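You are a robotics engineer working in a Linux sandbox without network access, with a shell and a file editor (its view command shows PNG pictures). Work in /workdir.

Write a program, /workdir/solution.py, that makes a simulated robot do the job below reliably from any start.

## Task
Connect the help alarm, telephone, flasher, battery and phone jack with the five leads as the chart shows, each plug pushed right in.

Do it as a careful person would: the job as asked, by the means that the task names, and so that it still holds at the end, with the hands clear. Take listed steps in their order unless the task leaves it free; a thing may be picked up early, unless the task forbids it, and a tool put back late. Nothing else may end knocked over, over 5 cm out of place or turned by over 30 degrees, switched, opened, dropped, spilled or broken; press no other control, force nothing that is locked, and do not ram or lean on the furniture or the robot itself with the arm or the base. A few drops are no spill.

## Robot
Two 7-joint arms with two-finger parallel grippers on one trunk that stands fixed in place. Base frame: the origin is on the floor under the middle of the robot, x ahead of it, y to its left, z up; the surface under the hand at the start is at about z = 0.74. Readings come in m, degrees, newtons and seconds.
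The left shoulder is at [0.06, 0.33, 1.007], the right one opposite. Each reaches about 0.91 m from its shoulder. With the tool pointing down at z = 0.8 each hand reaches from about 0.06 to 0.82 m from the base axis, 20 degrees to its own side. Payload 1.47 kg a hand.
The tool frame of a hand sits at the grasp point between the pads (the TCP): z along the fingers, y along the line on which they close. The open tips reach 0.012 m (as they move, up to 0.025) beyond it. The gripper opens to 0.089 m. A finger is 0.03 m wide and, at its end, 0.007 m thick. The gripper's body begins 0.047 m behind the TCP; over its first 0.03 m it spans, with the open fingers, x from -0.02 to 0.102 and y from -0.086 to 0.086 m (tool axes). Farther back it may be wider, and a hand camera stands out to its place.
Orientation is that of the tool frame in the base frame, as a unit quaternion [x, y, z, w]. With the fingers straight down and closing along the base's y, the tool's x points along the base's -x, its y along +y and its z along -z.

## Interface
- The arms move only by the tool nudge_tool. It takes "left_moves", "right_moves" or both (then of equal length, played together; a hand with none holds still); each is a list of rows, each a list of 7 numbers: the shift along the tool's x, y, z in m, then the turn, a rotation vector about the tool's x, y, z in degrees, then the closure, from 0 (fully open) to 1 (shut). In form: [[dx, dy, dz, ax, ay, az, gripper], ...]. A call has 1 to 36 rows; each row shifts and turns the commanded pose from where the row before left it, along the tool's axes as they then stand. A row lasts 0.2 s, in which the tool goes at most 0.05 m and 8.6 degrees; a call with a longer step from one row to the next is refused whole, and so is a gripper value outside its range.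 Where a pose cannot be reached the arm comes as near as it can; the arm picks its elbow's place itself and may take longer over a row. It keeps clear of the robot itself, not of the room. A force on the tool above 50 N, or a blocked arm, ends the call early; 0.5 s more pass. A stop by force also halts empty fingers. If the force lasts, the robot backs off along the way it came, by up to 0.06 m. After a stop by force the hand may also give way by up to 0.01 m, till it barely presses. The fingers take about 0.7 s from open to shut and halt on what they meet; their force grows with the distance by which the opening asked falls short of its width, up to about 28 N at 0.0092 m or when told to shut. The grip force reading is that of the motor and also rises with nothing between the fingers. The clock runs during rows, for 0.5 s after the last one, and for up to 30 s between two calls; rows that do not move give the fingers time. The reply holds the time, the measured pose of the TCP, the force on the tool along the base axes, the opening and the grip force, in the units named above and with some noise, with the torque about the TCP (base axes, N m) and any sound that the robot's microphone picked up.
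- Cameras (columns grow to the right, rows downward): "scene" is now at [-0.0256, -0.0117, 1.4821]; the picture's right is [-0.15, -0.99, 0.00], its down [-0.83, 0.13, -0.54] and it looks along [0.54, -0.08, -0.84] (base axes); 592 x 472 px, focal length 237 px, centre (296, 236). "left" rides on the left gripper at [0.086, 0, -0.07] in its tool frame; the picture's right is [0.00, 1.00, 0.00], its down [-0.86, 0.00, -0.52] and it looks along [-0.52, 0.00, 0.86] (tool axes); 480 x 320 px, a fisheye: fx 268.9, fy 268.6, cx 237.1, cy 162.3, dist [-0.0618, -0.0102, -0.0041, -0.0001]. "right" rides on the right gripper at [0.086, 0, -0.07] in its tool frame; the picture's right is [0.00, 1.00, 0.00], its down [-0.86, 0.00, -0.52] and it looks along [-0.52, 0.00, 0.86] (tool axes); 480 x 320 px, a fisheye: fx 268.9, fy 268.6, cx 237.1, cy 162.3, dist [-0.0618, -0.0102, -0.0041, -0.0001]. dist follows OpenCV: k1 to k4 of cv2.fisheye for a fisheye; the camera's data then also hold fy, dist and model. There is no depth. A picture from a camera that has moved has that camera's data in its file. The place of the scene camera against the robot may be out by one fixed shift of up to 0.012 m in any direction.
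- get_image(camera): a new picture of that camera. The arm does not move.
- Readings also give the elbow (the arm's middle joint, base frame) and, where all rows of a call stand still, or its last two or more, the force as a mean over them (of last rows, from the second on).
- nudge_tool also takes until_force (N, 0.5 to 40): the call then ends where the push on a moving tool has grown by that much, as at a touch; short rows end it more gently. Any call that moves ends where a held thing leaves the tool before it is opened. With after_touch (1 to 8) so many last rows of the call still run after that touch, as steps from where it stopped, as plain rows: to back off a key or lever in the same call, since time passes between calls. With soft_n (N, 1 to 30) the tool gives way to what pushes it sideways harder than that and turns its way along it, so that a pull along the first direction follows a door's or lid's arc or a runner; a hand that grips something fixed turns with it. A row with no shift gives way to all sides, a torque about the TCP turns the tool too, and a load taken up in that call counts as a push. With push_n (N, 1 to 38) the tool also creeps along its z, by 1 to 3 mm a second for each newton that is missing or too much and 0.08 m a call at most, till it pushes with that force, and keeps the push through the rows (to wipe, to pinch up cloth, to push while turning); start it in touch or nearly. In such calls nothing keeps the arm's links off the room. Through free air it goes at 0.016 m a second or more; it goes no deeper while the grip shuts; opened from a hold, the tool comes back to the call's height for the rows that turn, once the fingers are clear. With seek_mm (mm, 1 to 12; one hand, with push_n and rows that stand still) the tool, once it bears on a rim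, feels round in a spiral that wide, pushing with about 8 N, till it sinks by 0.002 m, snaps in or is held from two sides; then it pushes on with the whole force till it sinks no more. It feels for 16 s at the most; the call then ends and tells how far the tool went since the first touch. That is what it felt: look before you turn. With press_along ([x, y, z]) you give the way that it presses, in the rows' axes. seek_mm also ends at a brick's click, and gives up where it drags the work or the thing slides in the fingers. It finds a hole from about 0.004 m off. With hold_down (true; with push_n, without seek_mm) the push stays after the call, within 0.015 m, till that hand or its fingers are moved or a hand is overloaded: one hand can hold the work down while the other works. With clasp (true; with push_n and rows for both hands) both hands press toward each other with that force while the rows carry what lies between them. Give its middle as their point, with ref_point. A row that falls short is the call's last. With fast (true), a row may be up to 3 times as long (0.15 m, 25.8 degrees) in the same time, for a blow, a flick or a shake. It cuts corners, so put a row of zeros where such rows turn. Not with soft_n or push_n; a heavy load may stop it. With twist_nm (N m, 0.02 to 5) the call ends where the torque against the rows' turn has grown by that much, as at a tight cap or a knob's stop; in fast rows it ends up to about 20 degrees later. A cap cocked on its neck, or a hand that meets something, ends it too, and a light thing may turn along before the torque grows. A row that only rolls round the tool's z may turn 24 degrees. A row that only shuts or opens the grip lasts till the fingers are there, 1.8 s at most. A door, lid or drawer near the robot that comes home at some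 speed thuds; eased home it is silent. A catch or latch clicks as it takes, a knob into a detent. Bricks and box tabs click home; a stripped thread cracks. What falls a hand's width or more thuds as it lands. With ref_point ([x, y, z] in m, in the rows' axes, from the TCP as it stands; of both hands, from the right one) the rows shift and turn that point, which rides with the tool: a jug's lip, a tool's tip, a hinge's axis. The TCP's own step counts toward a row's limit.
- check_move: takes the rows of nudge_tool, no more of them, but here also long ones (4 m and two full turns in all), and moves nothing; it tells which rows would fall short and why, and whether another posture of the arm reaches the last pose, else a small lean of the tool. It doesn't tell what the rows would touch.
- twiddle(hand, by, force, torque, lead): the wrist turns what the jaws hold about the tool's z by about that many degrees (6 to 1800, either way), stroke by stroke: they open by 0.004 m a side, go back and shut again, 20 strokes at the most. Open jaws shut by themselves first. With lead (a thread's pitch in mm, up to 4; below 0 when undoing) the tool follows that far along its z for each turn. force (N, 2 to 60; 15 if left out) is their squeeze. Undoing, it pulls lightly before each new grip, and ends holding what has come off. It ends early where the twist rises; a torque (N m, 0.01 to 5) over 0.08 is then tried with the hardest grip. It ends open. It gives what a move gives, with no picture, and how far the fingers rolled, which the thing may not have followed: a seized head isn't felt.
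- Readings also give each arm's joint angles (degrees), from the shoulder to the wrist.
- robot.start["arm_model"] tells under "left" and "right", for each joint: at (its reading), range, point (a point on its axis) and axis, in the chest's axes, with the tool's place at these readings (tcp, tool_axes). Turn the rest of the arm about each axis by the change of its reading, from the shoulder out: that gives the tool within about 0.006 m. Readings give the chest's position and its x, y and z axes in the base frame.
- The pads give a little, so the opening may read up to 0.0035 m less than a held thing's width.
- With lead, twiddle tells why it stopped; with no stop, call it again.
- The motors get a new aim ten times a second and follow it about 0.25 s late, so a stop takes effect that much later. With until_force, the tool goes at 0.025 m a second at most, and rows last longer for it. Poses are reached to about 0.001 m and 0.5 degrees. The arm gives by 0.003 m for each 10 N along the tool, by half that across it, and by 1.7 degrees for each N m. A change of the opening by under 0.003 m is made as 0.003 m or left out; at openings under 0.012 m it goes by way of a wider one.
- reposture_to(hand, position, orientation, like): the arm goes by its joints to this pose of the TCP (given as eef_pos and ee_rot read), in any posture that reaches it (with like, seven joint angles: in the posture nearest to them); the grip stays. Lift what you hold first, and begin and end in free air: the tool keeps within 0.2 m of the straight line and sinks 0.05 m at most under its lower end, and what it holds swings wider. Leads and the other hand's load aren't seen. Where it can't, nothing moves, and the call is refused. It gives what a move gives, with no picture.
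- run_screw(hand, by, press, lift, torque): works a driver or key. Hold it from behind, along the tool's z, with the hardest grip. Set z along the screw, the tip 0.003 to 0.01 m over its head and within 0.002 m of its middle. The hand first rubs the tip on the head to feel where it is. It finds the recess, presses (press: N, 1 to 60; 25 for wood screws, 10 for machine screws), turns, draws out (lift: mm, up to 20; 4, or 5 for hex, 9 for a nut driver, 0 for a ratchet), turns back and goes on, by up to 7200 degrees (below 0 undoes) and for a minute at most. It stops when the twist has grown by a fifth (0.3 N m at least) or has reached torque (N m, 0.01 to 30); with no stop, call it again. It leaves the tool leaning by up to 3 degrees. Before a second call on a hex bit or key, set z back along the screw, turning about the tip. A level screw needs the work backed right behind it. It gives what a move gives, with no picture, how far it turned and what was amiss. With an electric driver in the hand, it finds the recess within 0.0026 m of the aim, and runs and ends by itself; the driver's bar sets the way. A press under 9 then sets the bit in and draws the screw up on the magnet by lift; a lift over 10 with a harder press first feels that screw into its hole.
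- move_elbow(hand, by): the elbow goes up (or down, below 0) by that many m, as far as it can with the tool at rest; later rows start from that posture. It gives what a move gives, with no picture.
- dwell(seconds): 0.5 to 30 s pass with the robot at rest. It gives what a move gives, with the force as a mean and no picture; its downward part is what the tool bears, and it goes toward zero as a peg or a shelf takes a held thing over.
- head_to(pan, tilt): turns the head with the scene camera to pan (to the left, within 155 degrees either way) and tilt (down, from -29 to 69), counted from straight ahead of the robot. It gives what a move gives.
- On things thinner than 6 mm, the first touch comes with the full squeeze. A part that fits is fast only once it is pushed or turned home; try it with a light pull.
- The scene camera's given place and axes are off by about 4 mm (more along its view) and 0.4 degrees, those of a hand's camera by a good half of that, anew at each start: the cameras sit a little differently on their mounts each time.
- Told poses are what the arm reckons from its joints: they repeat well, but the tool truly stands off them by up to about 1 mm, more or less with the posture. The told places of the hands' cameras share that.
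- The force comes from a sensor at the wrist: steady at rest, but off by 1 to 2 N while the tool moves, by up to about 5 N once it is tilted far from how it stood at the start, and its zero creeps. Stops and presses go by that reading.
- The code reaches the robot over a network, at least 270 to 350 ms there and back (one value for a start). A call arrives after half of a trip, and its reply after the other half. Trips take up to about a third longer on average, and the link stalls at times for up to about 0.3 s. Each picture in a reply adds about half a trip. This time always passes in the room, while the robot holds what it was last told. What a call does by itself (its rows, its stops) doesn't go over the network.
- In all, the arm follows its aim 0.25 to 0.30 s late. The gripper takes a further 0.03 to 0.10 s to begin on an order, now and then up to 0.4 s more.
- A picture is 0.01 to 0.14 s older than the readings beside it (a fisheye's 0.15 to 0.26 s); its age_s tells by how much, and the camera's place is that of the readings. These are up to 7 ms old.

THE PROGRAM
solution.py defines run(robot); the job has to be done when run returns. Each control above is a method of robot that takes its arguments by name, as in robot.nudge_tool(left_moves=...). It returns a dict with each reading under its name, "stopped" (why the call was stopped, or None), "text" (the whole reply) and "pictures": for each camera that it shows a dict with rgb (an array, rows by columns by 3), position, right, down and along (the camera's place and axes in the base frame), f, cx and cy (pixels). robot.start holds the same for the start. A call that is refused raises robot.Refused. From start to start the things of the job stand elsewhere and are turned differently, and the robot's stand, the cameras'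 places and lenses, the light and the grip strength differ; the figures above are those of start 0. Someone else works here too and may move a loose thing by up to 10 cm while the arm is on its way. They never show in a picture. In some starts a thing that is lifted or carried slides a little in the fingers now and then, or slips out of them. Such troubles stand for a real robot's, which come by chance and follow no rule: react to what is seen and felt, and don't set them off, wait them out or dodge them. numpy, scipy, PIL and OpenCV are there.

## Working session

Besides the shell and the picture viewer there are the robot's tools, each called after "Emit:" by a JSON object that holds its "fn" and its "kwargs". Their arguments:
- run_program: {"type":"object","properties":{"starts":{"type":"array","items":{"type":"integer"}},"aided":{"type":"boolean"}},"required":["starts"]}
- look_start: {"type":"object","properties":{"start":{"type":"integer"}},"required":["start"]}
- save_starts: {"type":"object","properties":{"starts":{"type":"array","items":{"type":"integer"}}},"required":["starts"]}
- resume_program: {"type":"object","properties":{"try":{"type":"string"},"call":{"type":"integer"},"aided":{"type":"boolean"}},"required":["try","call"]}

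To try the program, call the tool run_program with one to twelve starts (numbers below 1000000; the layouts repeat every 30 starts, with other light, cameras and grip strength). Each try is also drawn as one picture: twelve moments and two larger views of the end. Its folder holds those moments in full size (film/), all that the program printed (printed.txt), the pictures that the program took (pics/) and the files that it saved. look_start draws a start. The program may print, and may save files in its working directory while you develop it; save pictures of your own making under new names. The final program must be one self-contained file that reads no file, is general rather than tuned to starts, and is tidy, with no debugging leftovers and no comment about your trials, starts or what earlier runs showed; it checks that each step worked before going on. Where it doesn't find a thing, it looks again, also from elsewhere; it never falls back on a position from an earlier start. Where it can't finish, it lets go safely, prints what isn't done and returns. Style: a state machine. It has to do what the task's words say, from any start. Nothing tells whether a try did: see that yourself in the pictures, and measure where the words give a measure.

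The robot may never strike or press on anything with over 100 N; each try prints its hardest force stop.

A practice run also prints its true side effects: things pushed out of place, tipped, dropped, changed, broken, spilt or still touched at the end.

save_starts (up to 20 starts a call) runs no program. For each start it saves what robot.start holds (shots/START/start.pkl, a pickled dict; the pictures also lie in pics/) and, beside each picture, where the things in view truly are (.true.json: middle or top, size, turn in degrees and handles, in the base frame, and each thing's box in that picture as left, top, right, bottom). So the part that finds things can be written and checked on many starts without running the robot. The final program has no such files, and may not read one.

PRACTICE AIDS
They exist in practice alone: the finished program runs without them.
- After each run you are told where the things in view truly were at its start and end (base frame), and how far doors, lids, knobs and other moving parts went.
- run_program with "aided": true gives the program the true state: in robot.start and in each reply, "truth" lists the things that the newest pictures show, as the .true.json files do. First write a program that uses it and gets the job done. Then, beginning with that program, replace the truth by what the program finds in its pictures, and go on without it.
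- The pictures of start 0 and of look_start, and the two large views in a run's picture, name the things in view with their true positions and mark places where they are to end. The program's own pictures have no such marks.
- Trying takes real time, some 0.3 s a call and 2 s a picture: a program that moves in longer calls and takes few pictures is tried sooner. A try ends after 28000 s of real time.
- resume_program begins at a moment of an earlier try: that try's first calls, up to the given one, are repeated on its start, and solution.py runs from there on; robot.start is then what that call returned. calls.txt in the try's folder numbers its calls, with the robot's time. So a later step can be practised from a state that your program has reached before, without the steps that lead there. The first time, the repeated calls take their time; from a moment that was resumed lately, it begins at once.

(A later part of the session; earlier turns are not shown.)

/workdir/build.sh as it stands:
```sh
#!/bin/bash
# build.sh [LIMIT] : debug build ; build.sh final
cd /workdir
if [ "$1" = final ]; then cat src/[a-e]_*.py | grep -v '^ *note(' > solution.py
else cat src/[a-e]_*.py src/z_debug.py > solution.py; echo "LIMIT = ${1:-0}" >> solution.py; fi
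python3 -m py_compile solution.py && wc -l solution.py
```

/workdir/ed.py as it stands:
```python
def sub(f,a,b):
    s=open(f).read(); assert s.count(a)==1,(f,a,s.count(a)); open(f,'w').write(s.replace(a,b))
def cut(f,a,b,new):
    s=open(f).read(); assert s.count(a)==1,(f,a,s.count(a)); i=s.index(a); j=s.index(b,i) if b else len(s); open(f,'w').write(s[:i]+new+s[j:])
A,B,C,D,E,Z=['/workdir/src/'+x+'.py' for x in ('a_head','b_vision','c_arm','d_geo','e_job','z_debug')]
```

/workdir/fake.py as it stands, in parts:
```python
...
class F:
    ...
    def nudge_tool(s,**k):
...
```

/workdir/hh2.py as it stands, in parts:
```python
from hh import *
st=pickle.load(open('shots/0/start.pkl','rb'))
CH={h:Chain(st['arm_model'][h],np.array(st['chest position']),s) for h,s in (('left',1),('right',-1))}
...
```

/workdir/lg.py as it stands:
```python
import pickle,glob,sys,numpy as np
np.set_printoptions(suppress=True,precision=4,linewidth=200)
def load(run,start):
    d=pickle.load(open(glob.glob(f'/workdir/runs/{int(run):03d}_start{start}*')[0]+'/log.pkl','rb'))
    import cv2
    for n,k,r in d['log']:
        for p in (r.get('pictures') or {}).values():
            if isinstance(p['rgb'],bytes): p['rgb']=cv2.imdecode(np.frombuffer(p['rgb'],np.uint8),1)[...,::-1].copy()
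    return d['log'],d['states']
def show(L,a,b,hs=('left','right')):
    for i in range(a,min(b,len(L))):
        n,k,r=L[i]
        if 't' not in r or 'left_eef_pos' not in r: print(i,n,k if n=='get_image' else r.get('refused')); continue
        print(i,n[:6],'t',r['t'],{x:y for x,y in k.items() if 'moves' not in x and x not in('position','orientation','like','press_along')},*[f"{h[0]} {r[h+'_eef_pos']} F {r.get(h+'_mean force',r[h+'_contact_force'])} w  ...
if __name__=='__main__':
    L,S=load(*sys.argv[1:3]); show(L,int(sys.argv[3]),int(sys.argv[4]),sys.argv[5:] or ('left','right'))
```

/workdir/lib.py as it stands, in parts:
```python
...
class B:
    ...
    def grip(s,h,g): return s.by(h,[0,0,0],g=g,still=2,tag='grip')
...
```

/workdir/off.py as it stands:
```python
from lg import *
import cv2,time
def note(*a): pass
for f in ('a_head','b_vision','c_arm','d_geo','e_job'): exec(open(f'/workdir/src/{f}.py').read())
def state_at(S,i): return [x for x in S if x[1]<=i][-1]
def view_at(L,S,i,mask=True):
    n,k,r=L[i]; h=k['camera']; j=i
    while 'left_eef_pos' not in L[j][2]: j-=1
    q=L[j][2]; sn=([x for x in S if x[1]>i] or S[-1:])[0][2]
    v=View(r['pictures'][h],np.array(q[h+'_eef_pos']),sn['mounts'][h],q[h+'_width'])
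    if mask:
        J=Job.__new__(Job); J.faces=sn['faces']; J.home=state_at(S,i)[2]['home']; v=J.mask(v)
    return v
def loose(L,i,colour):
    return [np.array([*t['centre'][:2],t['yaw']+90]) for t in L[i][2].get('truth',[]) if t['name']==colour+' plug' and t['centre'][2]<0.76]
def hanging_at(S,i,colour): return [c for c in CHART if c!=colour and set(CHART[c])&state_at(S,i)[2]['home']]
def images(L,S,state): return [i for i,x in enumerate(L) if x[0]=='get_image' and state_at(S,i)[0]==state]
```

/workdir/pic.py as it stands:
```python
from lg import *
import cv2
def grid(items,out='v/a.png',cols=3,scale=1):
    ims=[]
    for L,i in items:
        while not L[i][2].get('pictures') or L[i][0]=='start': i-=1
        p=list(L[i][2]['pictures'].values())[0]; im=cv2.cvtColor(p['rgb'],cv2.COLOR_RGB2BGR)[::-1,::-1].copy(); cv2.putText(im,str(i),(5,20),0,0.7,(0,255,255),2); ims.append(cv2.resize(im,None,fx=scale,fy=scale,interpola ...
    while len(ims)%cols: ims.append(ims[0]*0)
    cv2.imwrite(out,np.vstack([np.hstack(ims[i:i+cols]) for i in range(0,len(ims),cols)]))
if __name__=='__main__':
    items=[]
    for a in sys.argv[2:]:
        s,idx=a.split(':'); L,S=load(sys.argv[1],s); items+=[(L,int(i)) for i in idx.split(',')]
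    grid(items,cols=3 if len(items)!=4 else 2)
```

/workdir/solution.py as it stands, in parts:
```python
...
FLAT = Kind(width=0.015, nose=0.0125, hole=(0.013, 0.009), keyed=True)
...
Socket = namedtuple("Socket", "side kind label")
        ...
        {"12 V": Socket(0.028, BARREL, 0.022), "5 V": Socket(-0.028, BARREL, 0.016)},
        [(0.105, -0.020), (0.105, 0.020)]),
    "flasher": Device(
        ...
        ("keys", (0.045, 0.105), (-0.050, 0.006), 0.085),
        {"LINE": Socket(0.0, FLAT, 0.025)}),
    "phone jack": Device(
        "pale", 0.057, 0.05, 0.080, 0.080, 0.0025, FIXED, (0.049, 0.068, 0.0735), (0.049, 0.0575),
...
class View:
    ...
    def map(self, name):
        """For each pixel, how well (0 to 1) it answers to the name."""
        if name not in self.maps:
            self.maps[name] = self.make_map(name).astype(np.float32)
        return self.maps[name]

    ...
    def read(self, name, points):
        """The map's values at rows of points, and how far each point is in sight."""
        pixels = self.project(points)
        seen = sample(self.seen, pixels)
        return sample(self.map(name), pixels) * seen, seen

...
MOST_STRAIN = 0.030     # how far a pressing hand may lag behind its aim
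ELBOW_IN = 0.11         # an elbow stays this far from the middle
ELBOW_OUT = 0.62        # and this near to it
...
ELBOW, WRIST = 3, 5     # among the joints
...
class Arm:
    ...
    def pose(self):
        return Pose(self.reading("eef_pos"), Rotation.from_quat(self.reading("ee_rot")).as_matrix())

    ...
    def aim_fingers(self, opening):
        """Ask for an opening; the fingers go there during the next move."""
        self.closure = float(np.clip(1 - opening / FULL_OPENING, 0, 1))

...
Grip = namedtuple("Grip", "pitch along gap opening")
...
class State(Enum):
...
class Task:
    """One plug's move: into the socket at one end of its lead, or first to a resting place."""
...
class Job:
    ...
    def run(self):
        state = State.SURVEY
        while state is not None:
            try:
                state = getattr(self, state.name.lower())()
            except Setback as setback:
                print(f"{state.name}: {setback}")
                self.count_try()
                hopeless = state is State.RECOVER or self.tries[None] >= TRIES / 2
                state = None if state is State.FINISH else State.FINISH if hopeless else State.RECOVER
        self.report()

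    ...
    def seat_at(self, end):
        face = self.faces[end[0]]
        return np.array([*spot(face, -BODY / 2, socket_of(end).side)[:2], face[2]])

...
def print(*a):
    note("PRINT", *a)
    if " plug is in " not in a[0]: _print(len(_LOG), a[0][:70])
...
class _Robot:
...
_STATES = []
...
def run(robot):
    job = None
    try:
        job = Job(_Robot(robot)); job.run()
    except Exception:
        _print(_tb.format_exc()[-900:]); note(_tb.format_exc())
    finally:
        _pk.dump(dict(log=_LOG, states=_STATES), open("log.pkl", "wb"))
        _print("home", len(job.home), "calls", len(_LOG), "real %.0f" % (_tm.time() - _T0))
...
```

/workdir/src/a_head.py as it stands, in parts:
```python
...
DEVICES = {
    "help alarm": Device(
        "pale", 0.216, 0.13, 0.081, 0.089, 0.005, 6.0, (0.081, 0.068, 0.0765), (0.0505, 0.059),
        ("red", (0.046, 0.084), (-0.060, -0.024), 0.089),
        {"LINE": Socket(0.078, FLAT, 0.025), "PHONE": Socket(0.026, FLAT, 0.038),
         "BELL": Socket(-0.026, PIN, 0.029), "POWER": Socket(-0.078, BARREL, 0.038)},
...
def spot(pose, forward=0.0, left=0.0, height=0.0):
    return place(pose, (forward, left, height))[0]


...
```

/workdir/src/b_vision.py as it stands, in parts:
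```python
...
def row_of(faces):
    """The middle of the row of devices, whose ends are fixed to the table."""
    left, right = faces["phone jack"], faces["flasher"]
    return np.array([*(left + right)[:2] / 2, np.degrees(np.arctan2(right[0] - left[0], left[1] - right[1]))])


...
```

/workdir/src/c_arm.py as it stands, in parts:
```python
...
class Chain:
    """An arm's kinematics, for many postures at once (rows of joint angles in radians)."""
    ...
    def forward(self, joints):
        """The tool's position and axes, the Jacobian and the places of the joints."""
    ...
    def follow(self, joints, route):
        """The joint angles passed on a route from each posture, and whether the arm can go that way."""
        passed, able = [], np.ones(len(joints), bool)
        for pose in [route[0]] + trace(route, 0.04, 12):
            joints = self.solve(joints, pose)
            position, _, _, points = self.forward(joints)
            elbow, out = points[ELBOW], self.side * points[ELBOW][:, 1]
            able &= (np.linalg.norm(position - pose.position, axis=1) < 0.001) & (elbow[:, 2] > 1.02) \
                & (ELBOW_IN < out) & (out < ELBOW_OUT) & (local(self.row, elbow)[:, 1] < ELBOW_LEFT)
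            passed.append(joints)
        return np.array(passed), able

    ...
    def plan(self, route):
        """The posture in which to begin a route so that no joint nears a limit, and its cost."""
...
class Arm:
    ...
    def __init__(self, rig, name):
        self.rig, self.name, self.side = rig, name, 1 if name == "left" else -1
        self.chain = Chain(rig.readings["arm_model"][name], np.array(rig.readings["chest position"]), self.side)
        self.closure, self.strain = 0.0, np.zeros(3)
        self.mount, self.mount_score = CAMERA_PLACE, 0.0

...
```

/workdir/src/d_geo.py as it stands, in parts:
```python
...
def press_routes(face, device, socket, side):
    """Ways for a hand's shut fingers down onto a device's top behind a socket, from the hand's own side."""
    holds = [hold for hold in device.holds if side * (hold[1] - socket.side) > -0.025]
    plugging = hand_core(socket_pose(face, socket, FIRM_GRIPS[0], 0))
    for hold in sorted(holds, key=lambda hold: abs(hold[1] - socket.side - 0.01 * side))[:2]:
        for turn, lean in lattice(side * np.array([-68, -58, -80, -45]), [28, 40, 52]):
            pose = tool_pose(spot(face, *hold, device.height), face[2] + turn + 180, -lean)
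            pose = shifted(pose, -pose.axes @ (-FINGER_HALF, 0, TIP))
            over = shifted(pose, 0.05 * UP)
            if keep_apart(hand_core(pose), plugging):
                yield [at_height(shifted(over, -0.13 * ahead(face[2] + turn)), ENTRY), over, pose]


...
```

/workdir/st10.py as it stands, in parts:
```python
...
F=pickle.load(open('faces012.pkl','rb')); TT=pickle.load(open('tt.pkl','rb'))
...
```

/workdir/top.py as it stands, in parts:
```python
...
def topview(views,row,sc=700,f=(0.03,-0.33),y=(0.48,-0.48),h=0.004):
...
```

```bash
cd /workdir; grep -n '^ *37[4-9]\b' runs/015_start40/calls.txt | cut -c1-150; python - <<'E'
from off import *
L,S=load(15,40)
print([(i,L[i][2].get('t')) for i in range(374,380)], state_at(S,377)[2]['faces']['telephone'])
E
cat > exp1.py <<'E'
import numpy as np
from scipy.spatial.transform import Rotation
np.set_printoptions(suppress=True,precision=1)
yaw=np.radians(9.3); AX=np.array([[np.cos(yaw),np.sin(yaw),0],[-np.sin(yaw),np.cos(yaw),0],[0,0,1]])
class X:
    def __init__(s,robot): s.robot=robot; s.r=robot.start; s.c=1.0; s.p0=np.array(s.r['left_eef_pos']); s.snap=False; s.t0=None; s.show()
    def load(s): return AX@(np.array(s.r.get('left_mean force',s.r['left_contact_force']))-(-0.5,0.3,0.3))*(-1,1,1)
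    def off(s): return 1000*AX@(np.array(s.r['left_eef_pos'])-s.p0)
    def show(s):
        T=s.r.get('truth',[]); d=[t['centre'] for t in T if 'telephone' in t['name']]; P=[t['centre'] for t in T if t['name']=='blue plug' and t['centre'][1]>0.2]
        print(s.off(),s.load(),d[0][0] if d else '',P[0][::2] if P else '',s.r.get('heard',''),(s.r.get('stopped') or '')[:60])
    def move(s,mm,n=1,show=True,**k):
        R=Rotation.from_quat(s.r['left_ee_rot']).as_matrix(); d=R.T@(np.array(mm)/1000@AX)/n
        s.r=s.robot.nudge_tool(left_moves=[[*map(float,d),0,0,0,s.c]]*n+[[0]*6+[s.c]]*2,**k); s.snap|='snap' in str(s.r.get('heard',''))
        if show: s.show()
    def to(s,push,down,most=4):
        p,side,dn=s.load(); s.move(np.clip([(push-p)*0.42,0.15*side,-(down-dn)*0.35+0.15*(push-p)],-most,most))
def run(robot):
    x=X(robot)
    for push,down in [(14,16),(14,17),(18,19),(21,20),(24,21),(26,22),(28,23),(30,24),(32,24),(34,24)]:
        x.to(push,down)
        if x.snap: break
E
cp exp1.py solution.py
```

```text
374:374 743.5 s nudge_tool
375:375 745.0 s nudge_tool
376:376 746.4 s nudge_tool
377:377 747.8 s nudge_tool
378:378 749.2 s nudge_tool
379:379 750.6 s nudge_tool
[(374, 743.5), (375, 745.0), (376, 746.4), (377, 747.8), (378, 749.2), (379, 750.6)] [0.5863 0.2644 8.66  ]
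```

Emit:
{"fn": "resume_program", "kwargs": {"try": "015_start40", "call": 377, "aided": true}}

```text
start 40: the program ran to its end; ended at 762 s after 10 calls; force stops 0; side effects: cs blue lead a is still touched; picture: runs/016_start40/film.png
truly, at the start (base frame, m): grey lead middle [0.373, 0.231, 0.743]; grey plug middle [0.504, 0.231, 0.746], turned -113.0 degrees; grey plug middle [0.469, 0.137, 0.746], turned -112.0 degrees; blue lead middle [0.361, 0.35, 0.744]; blue plug middle [0.475, 0.426, 0.746], turned -71.0 degrees; blue plug middle [0.486, 0.321, 0.746], turned -78.0 degrees; yellow lead middle [0.451, -0.301, 0.743]; yellow plug middle [0.584, -0.296, 0.746], turned -110.0 degrees; yellow plug middle [0.55, -0.39, 0.746], turned -110.0 degrees; red lead middle [0.444, 0.023, 0.743]; red plug middle [0.554, 0.093, 0.746], turned -80.0 degrees; red plug middle [0.571, -0.005, 0.746], turned -80.0 degrees; black lead middle [0.435, -0.153, 0.743]; black plug middle [0.556, -0.102, 0.746], turned -90.0 degrees; black plug middle [0.556, -0.202, 0.746], turned -90.0 degrees; backup power pack middle [0.725, -0.15, 0.784], turned -92.0 degrees
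truly, at the end (base frame, m): grey lead middle [0.454, 0.143, 0.749]; grey plug middle [0.509, 0.233, 0.746], turned -83.0 degrees; grey plug middle [0.618, 0.132, 0.776], turned -83.0 degrees; blue lead middle [0.486, 0.149, 0.756]; blue plug middle [0.576, 0.263, 0.775], turned -82.0 degrees; blue plug middle [0.624, 0.081, 0.776], turned -83.0 degrees; yellow lead middle [0.539, -0.137, 0.76]; yellow plug middle [0.631, 0.029, 0.776], turned -82.0 degrees; yellow plug middle [0.637, -0.28, 0.776], turned -85.0 degrees; red lead middle [0.515, -0.078, 0.755]; red plug middle [0.635, -0.023, 0.776], turned -83.0 degrees; red plug middle [0.633, -0.118, 0.776], turned -92.0 degrees; black lead middle [0.533, -0.224, 0.759]; black plug middle [0.63, -0.174, 0.776], turned -92.0 degrees; black plug middle [0.64, -0.336, 0.776], turned -85.0 degrees; big button telephone middle [0.665, 0.277, 0.795], turned -81.0 degrees
[0. 0. 0.] [13.5  2.1  8. ] 0.659 [0.57, 0.776]  
[ 0.   0.  -0.1] [16.6  2.9 12.2] 0.659 [0.57, 0.776]  
[ 0.   0.  -0.5] [15.4  3.  14.4] 0.659 [0.57, 0.775]  
[-0.1 -0.1 -0.6] [17.   2.2 16.5] 0.659 [0.57, 0.775]  
[ 0.3 -0.  -1.1] [21.3  3.3 20.2] 0.659 [0.57, 0.775]  
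[ 0.4  0.  -1.4] [22.9  2.3 19.8] 0.659 [0.57, 0.775]  
[ 0.7  0.1 -1.7] [24.7  2.5 20.8] 0.659 [0.57, 0.775]  
[ 1.3 -0.  -1.8] [26.3  1.7 21.5] 0.659 [0.57, 0.775]  
[ 2.4  0.1 -2.6] [26.5  1.8 21.2] 0.659 [0.57, 0.775]  
[ 4.7  0.2 -4.4] [24.4  1.4 17.7] 0.659 [0.57, 0.775]  
[12.6  0.7 -7.2] [16.2 -0.2 11.3] 0.665 [0.576, 0.775]
```

```bash
cd /workdir; python - <<'E'
s=open('exp1.py').read(); s=s[:s.index('def run(')]
s+='''    def grip(s,w):
        s.c=1-w/0.089; s.r=s.robot.nudge_tool(left_moves=[[0]*6+[s.c]]*3); print('w',s.r['left_width'])
    def pitch(s,deg):
        n=int(abs(deg)//7+1); s.r=s.robot.nudge_tool(left_moves=[[0,0,0,0,-deg/n,0,s.c]]*n+[[0]*6+[s.c]]*2,ref_point=[-0.015,0,0.02])
'''
open('exp0.py','w').write(s)
open('solution.py','w').write(s+'''def run(robot):
    x=X(robot); x.to(0,0,8); x.grip(0.023); x.move([-25,0,0],3); x.pitch(-14); x.grip(0); x.move([3,0,0]); x.move([2,0,0])
    for push,down in [(8,4),(13,8),(18,12),(22,15),(25,18),(28,21),(31,23),(34,25),(37,27)]:
        x.to(push,down)
        if x.snap: break
''')
E
```

```text
(no output)
```

Emit:
{"fn": "resume_program", "kwargs": {"try": "015_start40", "call": 377, "aided": true}}

```text
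start 40: the program ran to its end; ended at 772 s after 16 calls; force stops 0; side effects: cs blue lead a is still touched; cs blue lead is still touched; picture: runs/017_start40/film.png
truly, at the start (base frame, m): grey lead middle [0.373, 0.231, 0.743]; grey plug middle [0.504, 0.231, 0.746], turned -113.0 degrees; grey plug middle [0.469, 0.137, 0.746], turned -112.0 degrees; blue lead middle [0.361, 0.35, 0.744]; blue plug middle [0.475, 0.426, 0.746], turned -71.0 degrees; blue plug middle [0.486, 0.321, 0.746], turned -78.0 degrees; yellow lead middle [0.451, -0.301, 0.743]; yellow plug middle [0.584, -0.296, 0.746], turned -110.0 degrees; yellow plug middle [0.55, -0.39, 0.746], turned -110.0 degrees; red lead middle [0.444, 0.023, 0.743]; red plug middle [0.554, 0.093, 0.746], turned -80.0 degrees; red plug middle [0.571, -0.005, 0.746], turned -80.0 degrees; black lead middle [0.435, -0.153, 0.743]; black plug middle [0.556, -0.102, 0.746], turned -90.0 degrees; black plug middle [0.556, -0.202, 0.746], turned -90.0 degrees; backup power pack middle [0.725, -0.15, 0.784], turned -92.0 degrees
truly, at the end (base frame, m): grey lead middle [0.454, 0.143, 0.749]; grey plug middle [0.509, 0.233, 0.746], turned -83.0 degrees; grey plug middle [0.618, 0.132, 0.776], turned -83.0 degrees; blue lead middle [0.492, 0.153, 0.755]; blue plug middle [0.589, 0.264, 0.775], turned -81.0 degrees; blue plug middle [0.624, 0.081, 0.776], turned -83.0 degrees; yellow lead middle [0.539, -0.137, 0.76]; yellow plug middle [0.631, 0.029, 0.776], turned -82.0 degrees; yellow plug middle [0.637, -0.28, 0.776], turned -85.0 degrees; red lead middle [0.515, -0.078, 0.755]; red plug middle [0.635, -0.023, 0.776], turned -83.0 degrees; red plug middle [0.633, -0.118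, 0.776], turned -92.0 degrees; black lead middle [0.533, -0.224, 0.759]; black plug middle [0.63, -0.174, 0.776], turned -92.0 degrees; black plug middle [0.64, -0.336, 0.776], turned -85.0 degrees; big button telephone middle [0.676, 0.279, 0.795], turned -81.0 degrees
[0. 0. 0.] [13.5  2.1  8. ] 0.659 [0.57, 0.776]  
[-0.2  0.2 -0.1] [-0.3 -1.7  0.6] 0.659 [0.57, 0.776]  
w 0.0228
[-26.2   0.9  -1.5] [ 0.   0.1 -0. ] 0.659 [0.57, 0.776]  
w 0.0071
[-21.8   0.2   2. ] [5.  1.  2.1] 0.659 [0.57, 0.775]  
[-21.7   0.1   2. ] [8.4 0.8 2.8] 0.659 [0.57, 0.775]  
[-21.7   0.    1.7] [9.6 1.2 4.9] 0.659 [0.57, 0.775]  
[-21.6  -0.    1.5] [11.8  1.7  6. ] 0.659 [0.57, 0.775]  
[-21.1  -0.4   0.7] [18.1  2.   9.3] 0.66 [0.57, 0.775]  
[-21.   -0.4   0.7] [21.7  3.1 13.7] 0.66 [0.57, 0.775]  
[-18.9  -0.3  -0.5] [20.9  1.7 13.2] 0.661 [0.571, 0.775]  
[-17.9  -0.3  -1.4] [24.5  1.8 16.2] 0.661 [0.571, 0.775]  
[-8.3 -0.2 -2.9] [15.5  0.  10.9] 0.67 [0.581, 0.775]  
[-7.4 -0.3 -3.1] [18.2  1.3 14.9] 0.67 [0.582, 0.775]  
[-0.8 -0.1 -4.8] [15.1  0.  12.6] 0.676 [0.589, 0.775]
```

```bash
cd /workdir; (cat exp0.py; cat <<'E'
def run(robot):
    x=X(robot); x.to(0,0,8); x.grip(0.023); x.move([-25,0,-3],3,False); x.pitch(-14); x.grip(0); x.move([3,0,0],1,False); x.move([2,0,0])
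    for push,down in [(13,11),(18,16),(21,20),(24,23),(26,25),(28,26),(30,27),(32,28),(34,29),(36,30)]:
        x.to(push,down)
        if x.snap: break
E
) > solution.py
```

```text
(no output)
```

Emit:
{"fn": "resume_program", "kwargs": {"try": "015_start40", "call": 377, "aided": true}}

```text
start 40: the program ran to its end; ended at 773 s after 17 calls; force stops 0; side effects: cs blue lead a is still touched; cs blue lead is still touched; picture: runs/018_start40/film.png
truly, at the start (base frame, m): grey lead middle [0.373, 0.231, 0.743]; grey plug middle [0.504, 0.231, 0.746], turned -113.0 degrees; grey plug middle [0.469, 0.137, 0.746], turned -112.0 degrees; blue lead middle [0.361, 0.35, 0.744]; blue plug middle [0.475, 0.426, 0.746], turned -71.0 degrees; blue plug middle [0.486, 0.321, 0.746], turned -78.0 degrees; yellow lead middle [0.451, -0.301, 0.743]; yellow plug middle [0.584, -0.296, 0.746], turned -110.0 degrees; yellow plug middle [0.55, -0.39, 0.746], turned -110.0 degrees; red lead middle [0.444, 0.023, 0.743]; red plug middle [0.554, 0.093, 0.746], turned -80.0 degrees; red plug middle [0.571, -0.005, 0.746], turned -80.0 degrees; black lead middle [0.435, -0.153, 0.743]; black plug middle [0.556, -0.102, 0.746], turned -90.0 degrees; black plug middle [0.556, -0.202, 0.746], turned -90.0 degrees; backup power pack middle [0.725, -0.15, 0.784], turned -92.0 degrees
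truly, at the end (base frame, m): grey lead middle [0.454, 0.143, 0.749]; grey plug middle [0.509, 0.233, 0.746], turned -83.0 degrees; grey plug middle [0.618, 0.132, 0.776], turned -83.0 degrees; blue lead middle [0.483, 0.147, 0.756]; blue plug middle [0.57, 0.262, 0.775], turned -81.0 degrees; blue plug middle [0.624, 0.081, 0.776], turned -83.0 degrees; yellow lead middle [0.539, -0.137, 0.76]; yellow plug middle [0.631, 0.029, 0.776], turned -82.0 degrees; yellow plug middle [0.637, -0.28, 0.776], turned -85.0 degrees; red lead middle [0.515, -0.078, 0.755]; red plug middle [0.635, -0.023, 0.776], turned -83.0 degrees; red plug middle [0.633, -0.118, 0.776], turned -92.0 degrees; black lead middle [0.533, -0.224, 0.759]; black plug middle [0.63, -0.174, 0.776], turned -92.0 degrees; black plug middle [0.64, -0.336, 0.776], turned -85.0 degrees; big button telephone middle [0.66, 0.276, 0.795], turned -81.0 degrees
[0. 0. 0.] [13.5  2.1  8. ] 0.659 [0.57, 0.776]  
[-0.2  0.2 -0.1] [-0.3 -1.7  0.6] 0.659 [0.57, 0.776]  
w 0.0228
w 0.0075
[-20.9   0.3  -0.8] [8.9 0.9 3.9] 0.659 [0.57, 0.775]  
[-20.7   0.2  -1.6] [12.6  1.9  7.1] 0.659 [0.57, 0.775]  
[-20.7   0.   -1.9] [19.   3.9 13.6] 0.659 [0.57, 0.775]  
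[-20.6   0.   -1.9] [22.5  3.8 17.3] 0.659 [0.57, 0.775]  
[-19.4   0.1  -3.6] [23.   2.7 18.6] 0.659 [0.57, 0.775]  
[-19.3   0.   -3.8] [26.1  3.5 22.1] 0.659 [0.57, 0.775]  
[-19.2  -0.   -3.9] [27.5  2.6 24.4] 0.659 [0.57, 0.775]  
[-19.1  -0.   -4.1] [30.8  3.5 27.8] 0.659 [0.57, 0.775]  
[-19.   -0.   -4.1] [32.9  2.8 28.8] 0.66 [0.57, 0.775]  
[-19.   -0.   -4.1] [31.9  2.4 26.7] 0.66 [0.57, 0.775]  
[-19.1   0.1  -4. ] [36.8  2.4 30.8] 0.66 [0.57, 0.775]
```

```bash
cd /workdir; cat > pk.py <<'E'
import glob,re,sys
R={}
for f in sorted(glob.glob('runs/*/notes.txt')):
    if int(f[5:8])<int(sys.argv[1]): continue
    best=None
    for l in open(f):
        w=l.split()
        if w[:1]==['HOVER']: best=None
        if w[1:2]==['push'] and len(w)==9:
            if w[8]=='False': best=w
            elif best: best=best+['ok']
        m=re.search(r'the (\w+) plug is in (.*) of the (.*)',l)
        if m and best: R.setdefault((m.group(3)[:7],m.group(2)),[]).append((round(float(best[5])),round(float(best[7])),'' if len(best)>9 else '!'))
for k in sorted(R): print(k,' '.join('%d@%d%s'%x for x in sorted(R[k])))
E
python pk.py 12; (cat exp0.py; cat <<'E'
    def turn(s,rv,ref):
        s.r=s.robot.nudge_tool(left_moves=[[0,0,0,*rv,s.c]]+[[0]*6+[s.c]]*2,ref_point=ref); s.snap|='snap' in str(s.r.get('heard','')); print(rv,AX@s.r['left_wrist_torque']*10,end=' '); s.show()
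def run(robot):
    x=X(robot); x.to(17,13); x.to(20,16); x.to(22,17)
    for rv in [(0,2,0),(0,2,0),(0,2,0),(0,2,0),(0,0,2),(0,0,-4),(0,0,2),(2,0,0),(-4,0,0),(2,0,0)]:
        x.turn(rv,[-0.025,0,0.018])
        if x.snap: break
        x.to(23,17)
        if x.snap: break
E
) > solution.py
```

```text
('battery', '12 V') 8@2 9@1 10@2 10@3 12@2 12@3 14@2 14@2 15@2 16@4 18@3 18@4 20@4
('battery', '5 V') 8@0 9@2 10@2 11@2 13@1 13@2 13@3 14@2 14@3 16@2 16@4 19@4 23@1 38@4!
('flasher', 'BELL') 8@0 8@0 8@1 9@2 11@2 11@3 12@1 12@2 13@2 13@2 13@3 14@1 19@2 21@3 22@3
('flasher', 'POWER') 8@0 11@3 12@4 13@2 14@3 15@3 16@2 16@3 16@4 16@5 17@2 17@3 18@3 18@3 19@4
('help al', 'BELL') 9@2 10@5 12@1 12@2 13@2 14@3 14@3 16@3 16@4 18@2 18@4 19@5 20@3 20@3 21@2
('help al', 'LINE') 8@1 8@2 9@0 9@2 10@1 12@2 13@8 14@2 16@9 22@5 23@2
('help al', 'PHONE') 10@2 11@1 11@1 11@2 11@9 12@1 12@7 14@2 14@3 15@1 16@1 16@4 17@2 26@2
('help al', 'POWER') 3@1 6@2 8@1 8@1 9@2 13@2 15@5 16@1 16@2 17@3 19@-1 19@3 19@3 19@5 20@3
('phone j', 'LINE') 8@1 8@1 9@1 10@2 13@4 14@2 14@3 15@1 16@2 18@2 23@2
('telepho', 'LINE') 8@3 8@4 8@5 9@4 10@6 11@6 12@6 12@7 13@7 14@6 14@9 15@9 15@14! 17@11 17@12
```

Emit:
{"fn": "resume_program", "kwargs": {"try": "015_start40", "call": 377, "aided": true}}

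```text
start 40: the program ran to its end; ended at 781 s after 23 calls; force stops 0; side effects: cs blue lead a is still touched; picture: runs/019_start40/film.png
truly, at the start (base frame, m): grey lead middle [0.373, 0.231, 0.743]; grey plug middle [0.504, 0.231, 0.746], turned -113.0 degrees; grey plug middle [0.469, 0.137, 0.746], turned -112.0 degrees; blue lead middle [0.361, 0.35, 0.744]; blue plug middle [0.475, 0.426, 0.746], turned -71.0 degrees; blue plug middle [0.486, 0.321, 0.746], turned -78.0 degrees; yellow lead middle [0.451, -0.301, 0.743]; yellow plug middle [0.584, -0.296, 0.746], turned -110.0 degrees; yellow plug middle [0.55, -0.39, 0.746], turned -110.0 degrees; red lead middle [0.444, 0.023, 0.743]; red plug middle [0.554, 0.093, 0.746], turned -80.0 degrees; red plug middle [0.571, -0.005, 0.746], turned -80.0 degrees; black lead middle [0.435, -0.153, 0.743]; black plug middle [0.556, -0.102, 0.746], turned -90.0 degrees; black plug middle [0.556, -0.202, 0.746], turned -90.0 degrees; backup power pack middle [0.725, -0.15, 0.784], turned -92.0 degrees
truly, at the end (base frame, m): grey lead middle [0.454, 0.143, 0.749]; grey plug middle [0.509, 0.233, 0.746], turned -83.0 degrees; grey plug middle [0.618, 0.132, 0.776], turned -83.0 degrees; blue lead middle [0.492, 0.153, 0.756]; blue plug middle [0.589, 0.266, 0.775], turned -82.0 degrees; blue plug middle [0.624, 0.081, 0.776], turned -83.0 degrees; yellow lead middle [0.539, -0.137, 0.76]; yellow plug middle [0.631, 0.029, 0.776], turned -82.0 degrees; yellow plug middle [0.637, -0.28, 0.776], turned -85.0 degrees; red lead middle [0.515, -0.078, 0.755]; red plug middle [0.635, -0.023, 0.776], turned -83.0 degrees; red plug middle [0.633, -0.118, 0.776], turned -92.0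 degrees; black lead middle [0.533, -0.224, 0.759]; black plug middle [0.63, -0.174, 0.776], turned -92.0 degrees; black plug middle [0.64, -0.336, 0.776], turned -85.0 degrees; big button telephone middle [0.677, 0.279, 0.795], turned -82.0 degrees
[0. 0. 0.] [13.5  2.1  8. ] 0.659 [0.57, 0.776]  
[0. 0. 0.] [17.6  2.9 11.3] 0.659 [0.57, 0.776]  
[ 0.3  0.1 -0.5] [19.6  2.3 13.2] 0.659 [0.57, 0.775]  
[ 0.4 -0.1 -0.8] [22.7  3.  16.5] 0.659 [0.57, 0.775]  
(0, 2, 0) [-0.6  0.2  1. ] [ 1.5 -0.  -0.7] [20.   2.5 14.3] 0.659 [0.57, 0.775]  
[ 1.6 -0.1 -0.8] [22.6  3.2 15.2] 0.659 [0.57, 0.775]  
(0, 2, 0) [-0.1  0.7  1.2] [ 2.6  0.4 -0.6] [20.6  2.4 13. ] 0.66 [0.57, 0.775]  
[ 2.8  0.4 -0.9] [22.2  1.8 14.8] 0.66 [0.57, 0.775]  
(0, 2, 0) [-0.4  0.7  0.1] [ 4.6  0.4 -1.2] [19.1  1.3 12.5] 0.66 [0.571, 0.775]  
[ 5.   0.3 -1.6] [23.2  2.2 15.6] 0.66 [0.571, 0.775]  
(0, 2, 0) [-0.1  1.3  0.1] [ 7.3 -0.1 -1.4] [19.4  1.4 12. ] 0.66 [0.572, 0.775]  
[ 7.4 -0.1 -1.4] [22.1  2.2 15.2] 0.66 [0.572, 0.775]  
(0, 0, 2) [-0.4  1.7  1.9] [ 7.4  0.7 -1.8] [21.5  1.7 14.6] 0.66 [0.573, 0.775]  
[ 7.5  0.7 -1.9] [21.4  1.8 14.6] 0.66 [0.573, 0.775]  
(0, 0, -4) [-1.7  1.6 -1.3] [ 8.9 -0.6 -2.2] [17.9  1.3 13. ] 0.661 [0.574, 0.775]  
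[ 9.1 -0.8 -2.2] [23.7  2.5 16.4] 0.661 [0.574, 0.775]  
(0, 0, 2) [-0.9  2.8  2.6] [ 9.3 -0.3 -2.2] [23.7  1.3 16. ] 0.661 [0.574, 0.775]  
[ 9.4 -0.2 -2.2] [24.8  1.6 18.1] 0.661 [0.574, 0.775]  
(2, 0, 0) [ 1.9 -0.2  0.3] [14.6  0.6 -3.5] [12.9 -1.4 10.1] 0.666 [0.579, 0.775]  
[18.   0.7 -3.7] [12.5 -0.4 10. ] 0.669 [0.582, 0.775]  
(-4, 0, 0) [-3.8  1.8  0.6] [18.7 -0.  -4.1] [12.   0.8 10. ] 0.67 [0.583, 0.775]  
[23.   0.3 -4.6] [14.1  0.8 11.9] 0.674 [0.587, 0.775]  
(2, 0, 0) [0.4 0.1 0.8] [23.5  0.9 -4.8] [11.6 -0.3  9.6] 0.674 [0.587, 0.775]  
[26.1  1.  -5.1] [14.3  0.5 11.5] 0.677 [0.589, 0.775]
```

```bash
cd /workdir; ls shots | wc -l; python - <<'E'
from off import *
import json,glob
P={}
for d in glob.glob('shots/*'):
    for f in glob.glob(d+'/pics/*.true.json'):
        t=json.load(open(f)); t=t if isinstance(t,list) else t.get('things',t)
        for x in t:
            if 'telephone' in x['name']: P[int(d[6:])%30]=np.array([*spot([*x['centre'][:2],x['yaw']+90],-0.074)[:2],x['yaw']+90])
print(len(P))
from st10 import F
for s in F: P[s%30]=F[s]['telephone']
FF=dict(F)
for s in (37,38,39,40,42,86):
    S=pickle.load(open(f'runs/015_start{s}/log.pkl','rb'))['states']; FF[s]=S[2][2]['faces']; P[s%30]=FF[s]['telephone']
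pickle.dump(({s%30:f for s,f in FF.items()},P),open('allfaces.pkl','wb'))
print(' '.join('%d:(%.2f,%.2f,%d)%.2f'%(s,*p,np.hypot(p[0]-.06,p[1]+.33)) for s,p in sorted(P.items(),key=lambda x:np.hypot(x[1][0]-.06,x[1][1]+.33))))
E
cat top.py; python pic.py 15 40:363,371,8 39:8 37:434,441
```

```text
30
15
26:(0.56,0.13,-6)0.68 11:(0.55,0.15,1)0.69 0:(0.56,0.18,12)0.72 1:(0.52,0.22,12)0.72 14:(0.56,0.20,6)0.73 20:(0.54,0.23,6)0.73 24:(0.62,0.19,-1)0.76 8:(0.57,0.25,11)0.78 6:(0.59,0.25,5)0.78 22:(0.58,0.26,-3)0.78 10:(0.59,0.26,8)0.79 2:(0.48,0.35,7)0.80 5:(0.62,0.25,0)0.80 4:(0.66,0.22,9)0.81 28:(0.64,0.26,12)0.83 7:(0.69,0.21,9)0.83 12:(0.73,0.20,-7)0.85 9:(0.71,0.25,-4)0.87 21:(0.74,0.21,-11)0.87 3:(0.72,0.23,-16)0.87 27:(0.51,0.42,12)0.88 19:(0.74,0.23,-12)0.88
from off import *
def topview(views,row,sc=700,f=(0.03,-0.33),y=(0.48,-0.48),h=0.004):
    fs=np.arange(f[0],f[1],-1/sc); ys=np.arange(y[0],y[1],-1/sc)
    P=place(row,lattice(fs,ys,[h])).reshape(len(fs),len(ys),3)
    best=np.full(P.shape[:2],-1e9); out=np.zeros((*P.shape[:2],3),np.uint8)
    for v in views:
        px=v.project(P); s=sample(v.seen,px)>0.9
        q=np.where(s,-np.linalg.norm(px-(237,162),axis=-1)-600*np.linalg.norm(P-v.position,axis=-1),-1e9)
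        im=cv2.remap(v.picture['rgb'],px.astype(np.float32),None,cv2.INTER_CUBIC)
        m=q>best; out[m]=im[m]; best[m]=q[m]
    return cv2.cvtColor(np.clip(out*1.4,0,255).astype(np.uint8),cv2.COLOR_RGB2BGR)
if __name__=='__main__':
    F=pickle.load(open('faces012.pkl','rb')); ims=[]
    for s in (31,32,33,34,35,36,41,49,51,56,57,58):
        L,S=load(9,s); I=[j for j,l in enumerate(L) if l[0]=='get_image'][:4]
        V=[view_at(L,S,j,False) for j in I[2:]]
        im=topview(V,row_of(F[s])); cv2.putText(im,str(s%30),(5,20),0,0.7,(0,255,255),2); ims.append(im)
    cv2.imwrite('v/a.png',np.vstack([np.hstack(ims[i:i+2]) for i in range(0,12,2)]))
```

View /workdir/v/a.png

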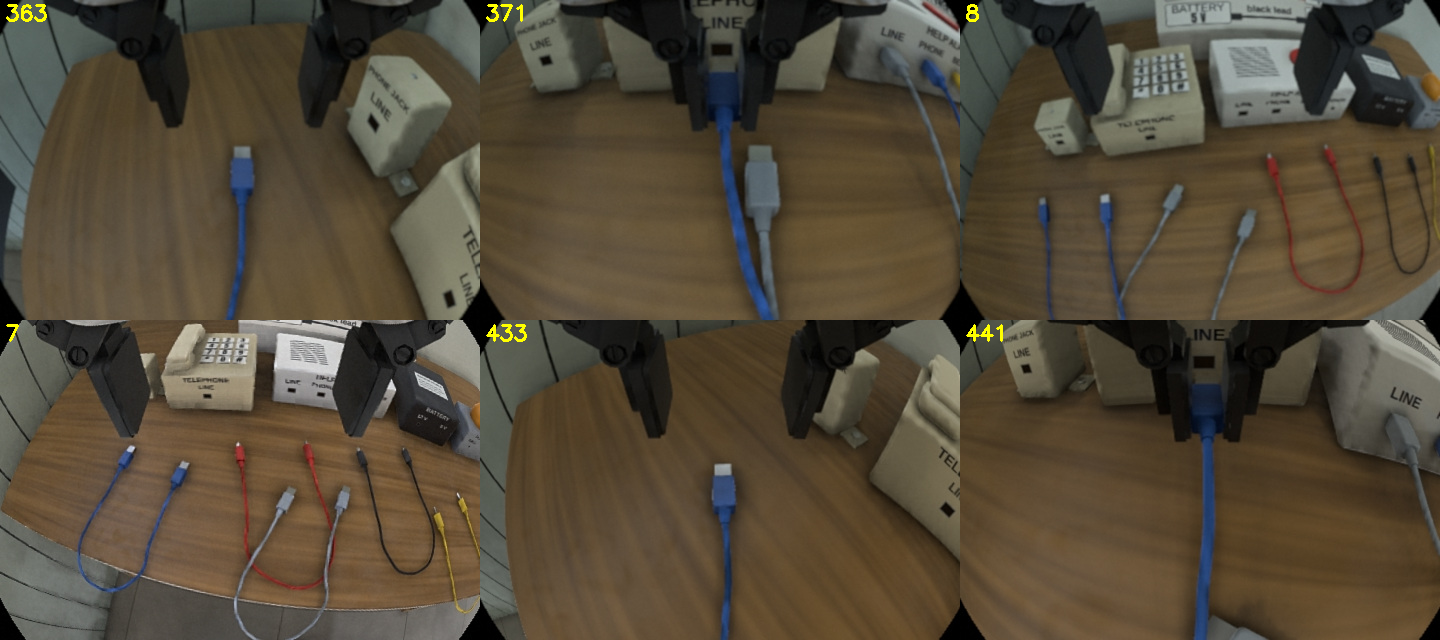

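```bash
cd /workdir; python - <<'E'
from top import *
ims=[]
for s,i in ((40,8),(39,7),(37,8),(86,8)):
    L,S=load(15,s); i=[j for j in range(5,9) if L[j][0]=='get_image' and L[j][1]['camera']=='left'][-1]
    v=view_at(L,S,i,False); f=S[1][2]['faces']['telephone']
    im=topview([v],f,2000,(0.17,-0.02),(0.09,-0.09),0.083)
    for a in range(0,151,25): cv2.line(im,(330,int((170-a)*2)),(360,int((170-a)*2)),(0,255,0),1)
    for b in range(-75,76,25): cv2.line(im,(int((90-b)*2),340),(int((90-b)*2),360),(0,255,0),1)
    ims.append(im)
cv2.imwrite('v/a.png',np.hstack(ims))
E
```

```text
(no output)
```

View /workdir/v/a.png

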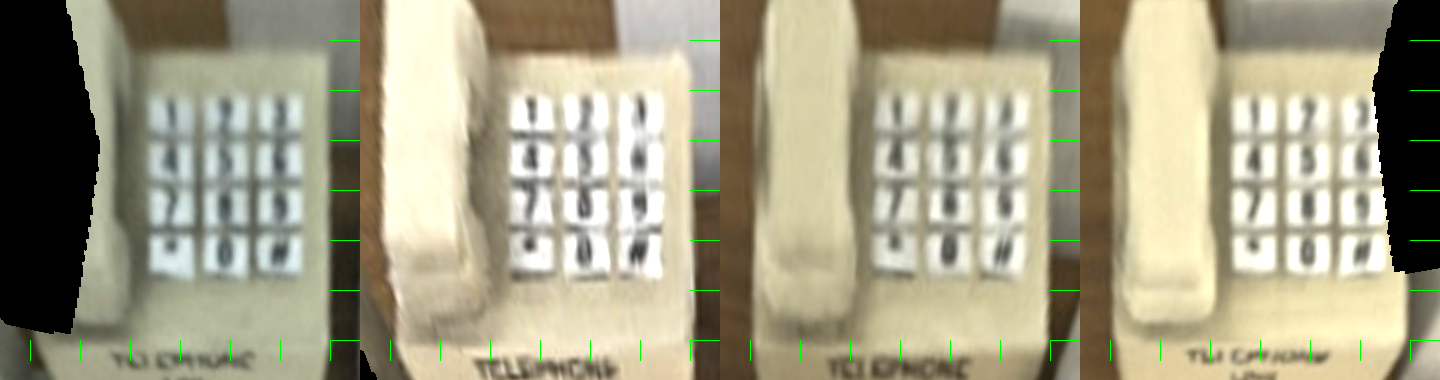

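```bash
cd /workdir; cat > ev13.py <<'E'
import sys,pickle
src=''.join(open(f'src/{f}.py').read() for f in ('a_head','b_vision','c_arm','d_geo'))
src=src.replace('elbow[:, 2] > 1.02','elbow[:, 2] > '+sys.argv[1]).replace('[28, 40, 52]','[28, 40, 52, 60, 68]')
exec(src)
FF,P=pickle.load(open('allfaces.pkl','rb'))
st=pickle.load(open('shots/0/start.pkl','rb'))
CH={h:Chain(st['arm_model'][h],np.array(st['chest position']),s) for h,s in (('left',1),('right',-1))}
def ways(ch,face,dev,lab):
    o=[]
    for r in press_routes(face,dev,dev.sockets[lab],ch.side):
        q,c=ch.plan(r); z=r[2].axes[:,2]
        if np.isfinite(c):
            pts=ch.forward(ch.follow(q[None],r)[0][-1])[3]
            o.append('%d/%d(%.2f,%.2f)'%(round(abs(np.degrees(np.arctan2(z[1],z[0]))-face[2])),round(np.degrees(np.arccos(-z[2]))),pts[3][0,2],pts[5][0,2]))
    return len(o),' '.join(o[:2])
dev=DEVICES['telephone']._replace(holds=[(0.013,-0.042)])
for s,p in sorted(P.items(),key=lambda x:np.hypot(x[1][0]-.06,x[1][1]+.33)):
    if s in (26,1,10,2,28,7,12,9,3,27,19): print(s,*ways(CH['right'],p,dev,'LINE'))
for s in (28,12,9,3,19,21,4,7): CH['left'].row=row_of(FF[s]); print('battery',s,*ways(CH['left'],FF[s]['battery'],DEVICES['battery'],'12 V'),'|',*ways(CH['left'],FF[s]['battery'],DEVICES['battery'],'5 V'))
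E
python ev13.py 1.02; python ev13.py 0.95
```

```text
26 3 68/68(1.17,0.87) 80/60(1.21,1.02)
1 3 68/68(1.16,1.00) 80/60(1.16,1.00)
10 3 68/68(1.12,0.99) 80/60(1.12,0.98)
2 3 68/68(1.17,1.00) 80/60(1.12,0.99)
28 3 68/68(1.09,0.97) 80/60(1.06,0.97)
7 3 68/68(1.08,0.96) 80/60(1.04,0.97)
12 3 68/68(1.03,0.90) 80/60(1.09,0.98)
9 3 68/68(1.03,0.91) 80/60(1.07,0.97)
3 2 80/60(1.03,0.92) 80/68(1.03,0.91)
27 3 68/68(1.05,0.96) 80/60(1.04,0.96)
19 2 68/68(1.02,0.88) 80/60(1.07,0.97)
battery 28 3 68/52(1.04,0.98) 68/60(1.05,0.97) | 9 68/52(1.04,0.98) 68/60(1.05,0.97)
battery 12 0  | 5 58/60(1.04,0.97) 58/68(1.04,0.96)
battery 9 0  | 3 45/52(1.05,0.98) 45/60(1.06,0.97)
battery 3 4 68/52(1.06,1.00) 68/60(1.07,0.98) | 17 68/60(1.04,0.98) 68/68(1.05,0.96)
battery 19 4 68/52(1.05,1.00) 68/60(1.06,0.98) | 17 68/60(1.03,0.98) 68/68(1.04,0.96)
battery 21 1 68/68(1.04,0.96) | 9 58/60(1.03,0.96) 58/68(1.04,0.96)
battery 4 4 68/52(1.07,0.99) 68/60(1.08,0.98) | 16 68/60(1.04,0.97) 68/68(1.05,0.96)
battery 7 5 68/52(1.07,0.99) 68/60(1.08,0.98) | 17 68/60(1.05,0.97) 68/68(1.05,0.96)
26 3 68/68(1.17,0.87) 80/60(1.21,1.02)
1 3 68/68(1.16,1.00) 80/60(1.16,1.00)
10 3 68/68(1.12,0.99) 80/60(1.12,0.98)
2 3 68/68(1.17,1.00) 80/60(1.12,0.99)
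28 3 68/68(1.09,0.97) 80/60(1.06,0.97)
7 3 68/68(1.08,0.96) 80/60(1.04,0.97)
12 3 68/68(0.98,0.87) 80/60(1.09,0.98)
9 3 68/68(0.98,0.87) 80/60(1.07,0.97)
3 2 80/60(1.01,0.91) 80/68(0.98,0.87)
27 3 68/68(1.05,0.96) 80/60(1.04,0.96)
19 2 68/68(1.02,0.88) 80/60(1.07,0.97)
battery 28 5 68/52(1.04,0.98) 68/60(1.05,0.97) | 14 68/68(0.98,0.94) 58/60(0.99,0.93)
battery 12 1 68/68(0.98,0.95) | 8 58/68(0.99,0.94) 68/68(0.98,0.95)
battery 9 0  | 5 58/60(0.98,0.96) 58/68(1.00,0.94)
battery 3 4 68/52(1.06,1.00) 68/60(1.07,0.98) | 17 68/60(1.04,0.98) 68/68(1.05,0.96)
battery 19 4 68/52(1.05,1.00) 68/60(1.06,0.98) | 17 68/60(1.03,0.98) 68/68(1.04,0.96)
battery 21 1 68/68(1.04,0.96) | 10 68/68(0.98,0.94) 58/60(1.03,0.96)
battery 4 5 68/52(1.07,0.99) 68/60(1.08,0.98) | 18 68/52(1.00,0.98) 68/60(1.04,0.97)
battery 7 5 68/52(1.07,0.99) 68/60(1.08,0.98) | 18 68/52(1.02,0.98) 68/60(1.05,0.97)
```

```bash
cd /workdir; cat > e4.py <<'E'
from ed import *
sub(A,'''        {"LINE": Socket(0.0, FLAT, 0.025)}),
    "phone jack"''','''        {"LINE": Socket(0.0, FLAT, 0.025)},
        [(0.014, -0.040)]),
    "phone jack"''')
sub(A,'[(0.105, -0.020), (0.105, 0.020)]','[(0.105, -0.020), (0.105, 0.020), (0.055, 0.046)]')
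sub(D,'[28, 40, 52]','[28, 40, 52, 60, 68]')
sub(C,'''            able &= (np.linalg.norm(position - pose.position, axis=1) < 0.001) & (elbow[:, 2] > 1.02) \\
''','''            able &= (np.linalg.norm(position - pose.position, axis=1) < 0.001) \\
                & (elbow[:, 2] > LOWEST_ELBOW) & (points[WRIST][:, 2] > LOWEST_WRIST) \\
''')
sub(C,'''ELBOW_IN = 0.11 ''','''LOWEST_WRIST = 0.93
LOWEST_ELBOW = 1.02
ELBOW_IN = 0.11 ''')
E
python e4.py; cat > mkres.py <<'E'
"""mkres.py run start call code : solution.py that takes up the logged job at a call"""
import sys,pickle,subprocess,numpy as np
from lg import load
run,s,i,code=int(sys.argv[1]),int(sys.argv[2]),int(sys.argv[3]),sys.argv[4]
L,S=load(run,s); sn=[x for x in S if x[1]<=i+1][-1][2]
subprocess.run(['./build.sh',sys.argv[5] if len(sys.argv)>5 else '0'])
def plain(x):
    if isinstance(x,np.ndarray): return 'np.array(%r)'%x.tolist()
    if isinstance(x,dict): return '{'+','.join('%r:%s'%(k,plain(v)) for k,v in x.items())+'}'
    return repr(x)
src=open('solution.py').read()
src=src.replace('job = Job(_Robot(robot)); job.run()','job = _resume(robot); job.run()').replace('        state = State.SURVEY\n        while','        state = self.first\n        while')
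src+=f'''
def _resume(robot):
    r=_Robot(robot); r.start=dict(r.start,arm_model={plain(L[0][2]['arm_model'])}); r.start["chest position"]={L[0][2]['chest position']}
    J=Job(r); sn={plain(sn)}
    J.faces=sn['faces']; J.home=set(sn['home']); J.pushed=set(J.home); J.row=J.rig.left.chain.row=J.rig.right.chain.row=sn['row']
    for a in J.rig.arms: a.mount=sn['mounts'][a.name]; a.aim_fingers(a.opening if a.opening>0.017 else 0)
    t=sn['task']; _STATES.append(('resume',0,sn)); J.first=State.SURVEY
    if t: J.task=task=Task(t['colour'],t['end'],t['plug'],J.seat_at(t['end']),t['rest'],t['hold'],Grip(*t['grip']),getattr(J.rig,t['arm']),None,0,t['landing'] and Grip(*t['landing']))
    {code}
    return J
'''
open('solution.py','w').write(src)
E
python mkres.py 15 40 370 'task.held=True; task.raised=-0.0002; task.profile=held_profile(task.arm.look(), held_points(task.arm.pose, task.grip)); J.first=State.ALIGN' 9; python lg.py 15 40 369 373 left | cut -c1-150; python -c "
import ast;ast.parse(open('/workdir/solution.py').read())"
```

```text
1831 solution.py
369 nudge_ t 729.0 {'until_force': 4.0} l [0.4727, 0.3679, 0.7724] F [-0.43, 0.39, 0.15] w 0.015  
370 nudge_ t 738.0 {'until_force': 4.0} l [0.5321, 0.2552, 0.7965] F [-0.43, 0.42, 0.16] w 0.0153  
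371 get_image {'camera': 'left'}
372 nudge_ t 740.3 {} l [0.5487, 0.2583, 0.7974] F [-0.53, 0.35, 0.19] w 0.0153  
```

```bash
cd /workdir; python mkres.py 15 40 377 'task.held=True; task.raised=-0.0002; a=task.arm; a.nudge(np.array([-0.0055,-0.0003,0.0005])@J.socket_axes()); a.move(J.sighting_pose(),step=0.005); a.move(J.sighting_pose()); task.profile=held_profile(a.look(), held_points(a.pose, task.grip)); J.first=State.ALIGN' 9
```

```text
1831 solution.py
```

Emit:
{"fn": "resume_program", "kwargs": {"try": "015_start40", "call": 377, "aided": true}}

```text
start 40: the program ran to its end; ended at 794 s after 27 calls; force stops 0; side effects: none; picture: runs/020_start40/film.png
truly, at the start (base frame, m): grey lead middle [0.373, 0.231, 0.743]; grey plug middle [0.504, 0.231, 0.746], turned -113.0 degrees; grey plug middle [0.469, 0.137, 0.746], turned -112.0 degrees; blue lead middle [0.361, 0.35, 0.744]; blue plug middle [0.475, 0.426, 0.746], turned -71.0 degrees; blue plug middle [0.486, 0.321, 0.746], turned -78.0 degrees; yellow lead middle [0.451, -0.301, 0.743]; yellow plug middle [0.584, -0.296, 0.746], turned -110.0 degrees; yellow plug middle [0.55, -0.39, 0.746], turned -110.0 degrees; red lead middle [0.444, 0.023, 0.743]; red plug middle [0.554, 0.093, 0.746], turned -80.0 degrees; red plug middle [0.571, -0.005, 0.746], turned -80.0 degrees; black lead middle [0.435, -0.153, 0.743]; black plug middle [0.556, -0.102, 0.746], turned -90.0 degrees; black plug middle [0.556, -0.202, 0.746], turned -90.0 degrees; backup power pack middle [0.725, -0.15, 0.784], turned -92.0 degrees
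truly, at the end (base frame, m): grey lead middle [0.454, 0.143, 0.749]; grey plug middle [0.509, 0.233, 0.746], turned -83.0 degrees; grey plug middle [0.618, 0.132, 0.776], turned -83.0 degrees; blue lead middle [0.484, 0.148, 0.757]; blue plug middle [0.572, 0.263, 0.776], turned -81.0 degrees; blue plug middle [0.624, 0.081, 0.776], turned -83.0 degrees; yellow lead middle [0.539, -0.137, 0.76]; yellow plug middle [0.631, 0.029, 0.776], turned -82.0 degrees; red lead middle [0.515, -0.078, 0.755]; red plug middle [0.635, -0.023, 0.776], turned -83.0 degrees; black lead middle [0.533, -0.224, 0.759]; black plug middle [0.63, -0.174, 0.776], turned -92.0 degrees; black plug middle [0.64, -0.336, 0.776], turned -85.0 degrees; big button telephone middle [0.657, 0.276, 0.795], turned -81.0 degrees; help alarm unit middle [0.703, 0.064, 0.785], turned -83.0 degrees; backup power pack middle [0.725, -0.15, 0.784], turned -92.0 degrees
28 not done: the grey lead is not in LINE of the phone jack
home 9 calls 28 real 182
```

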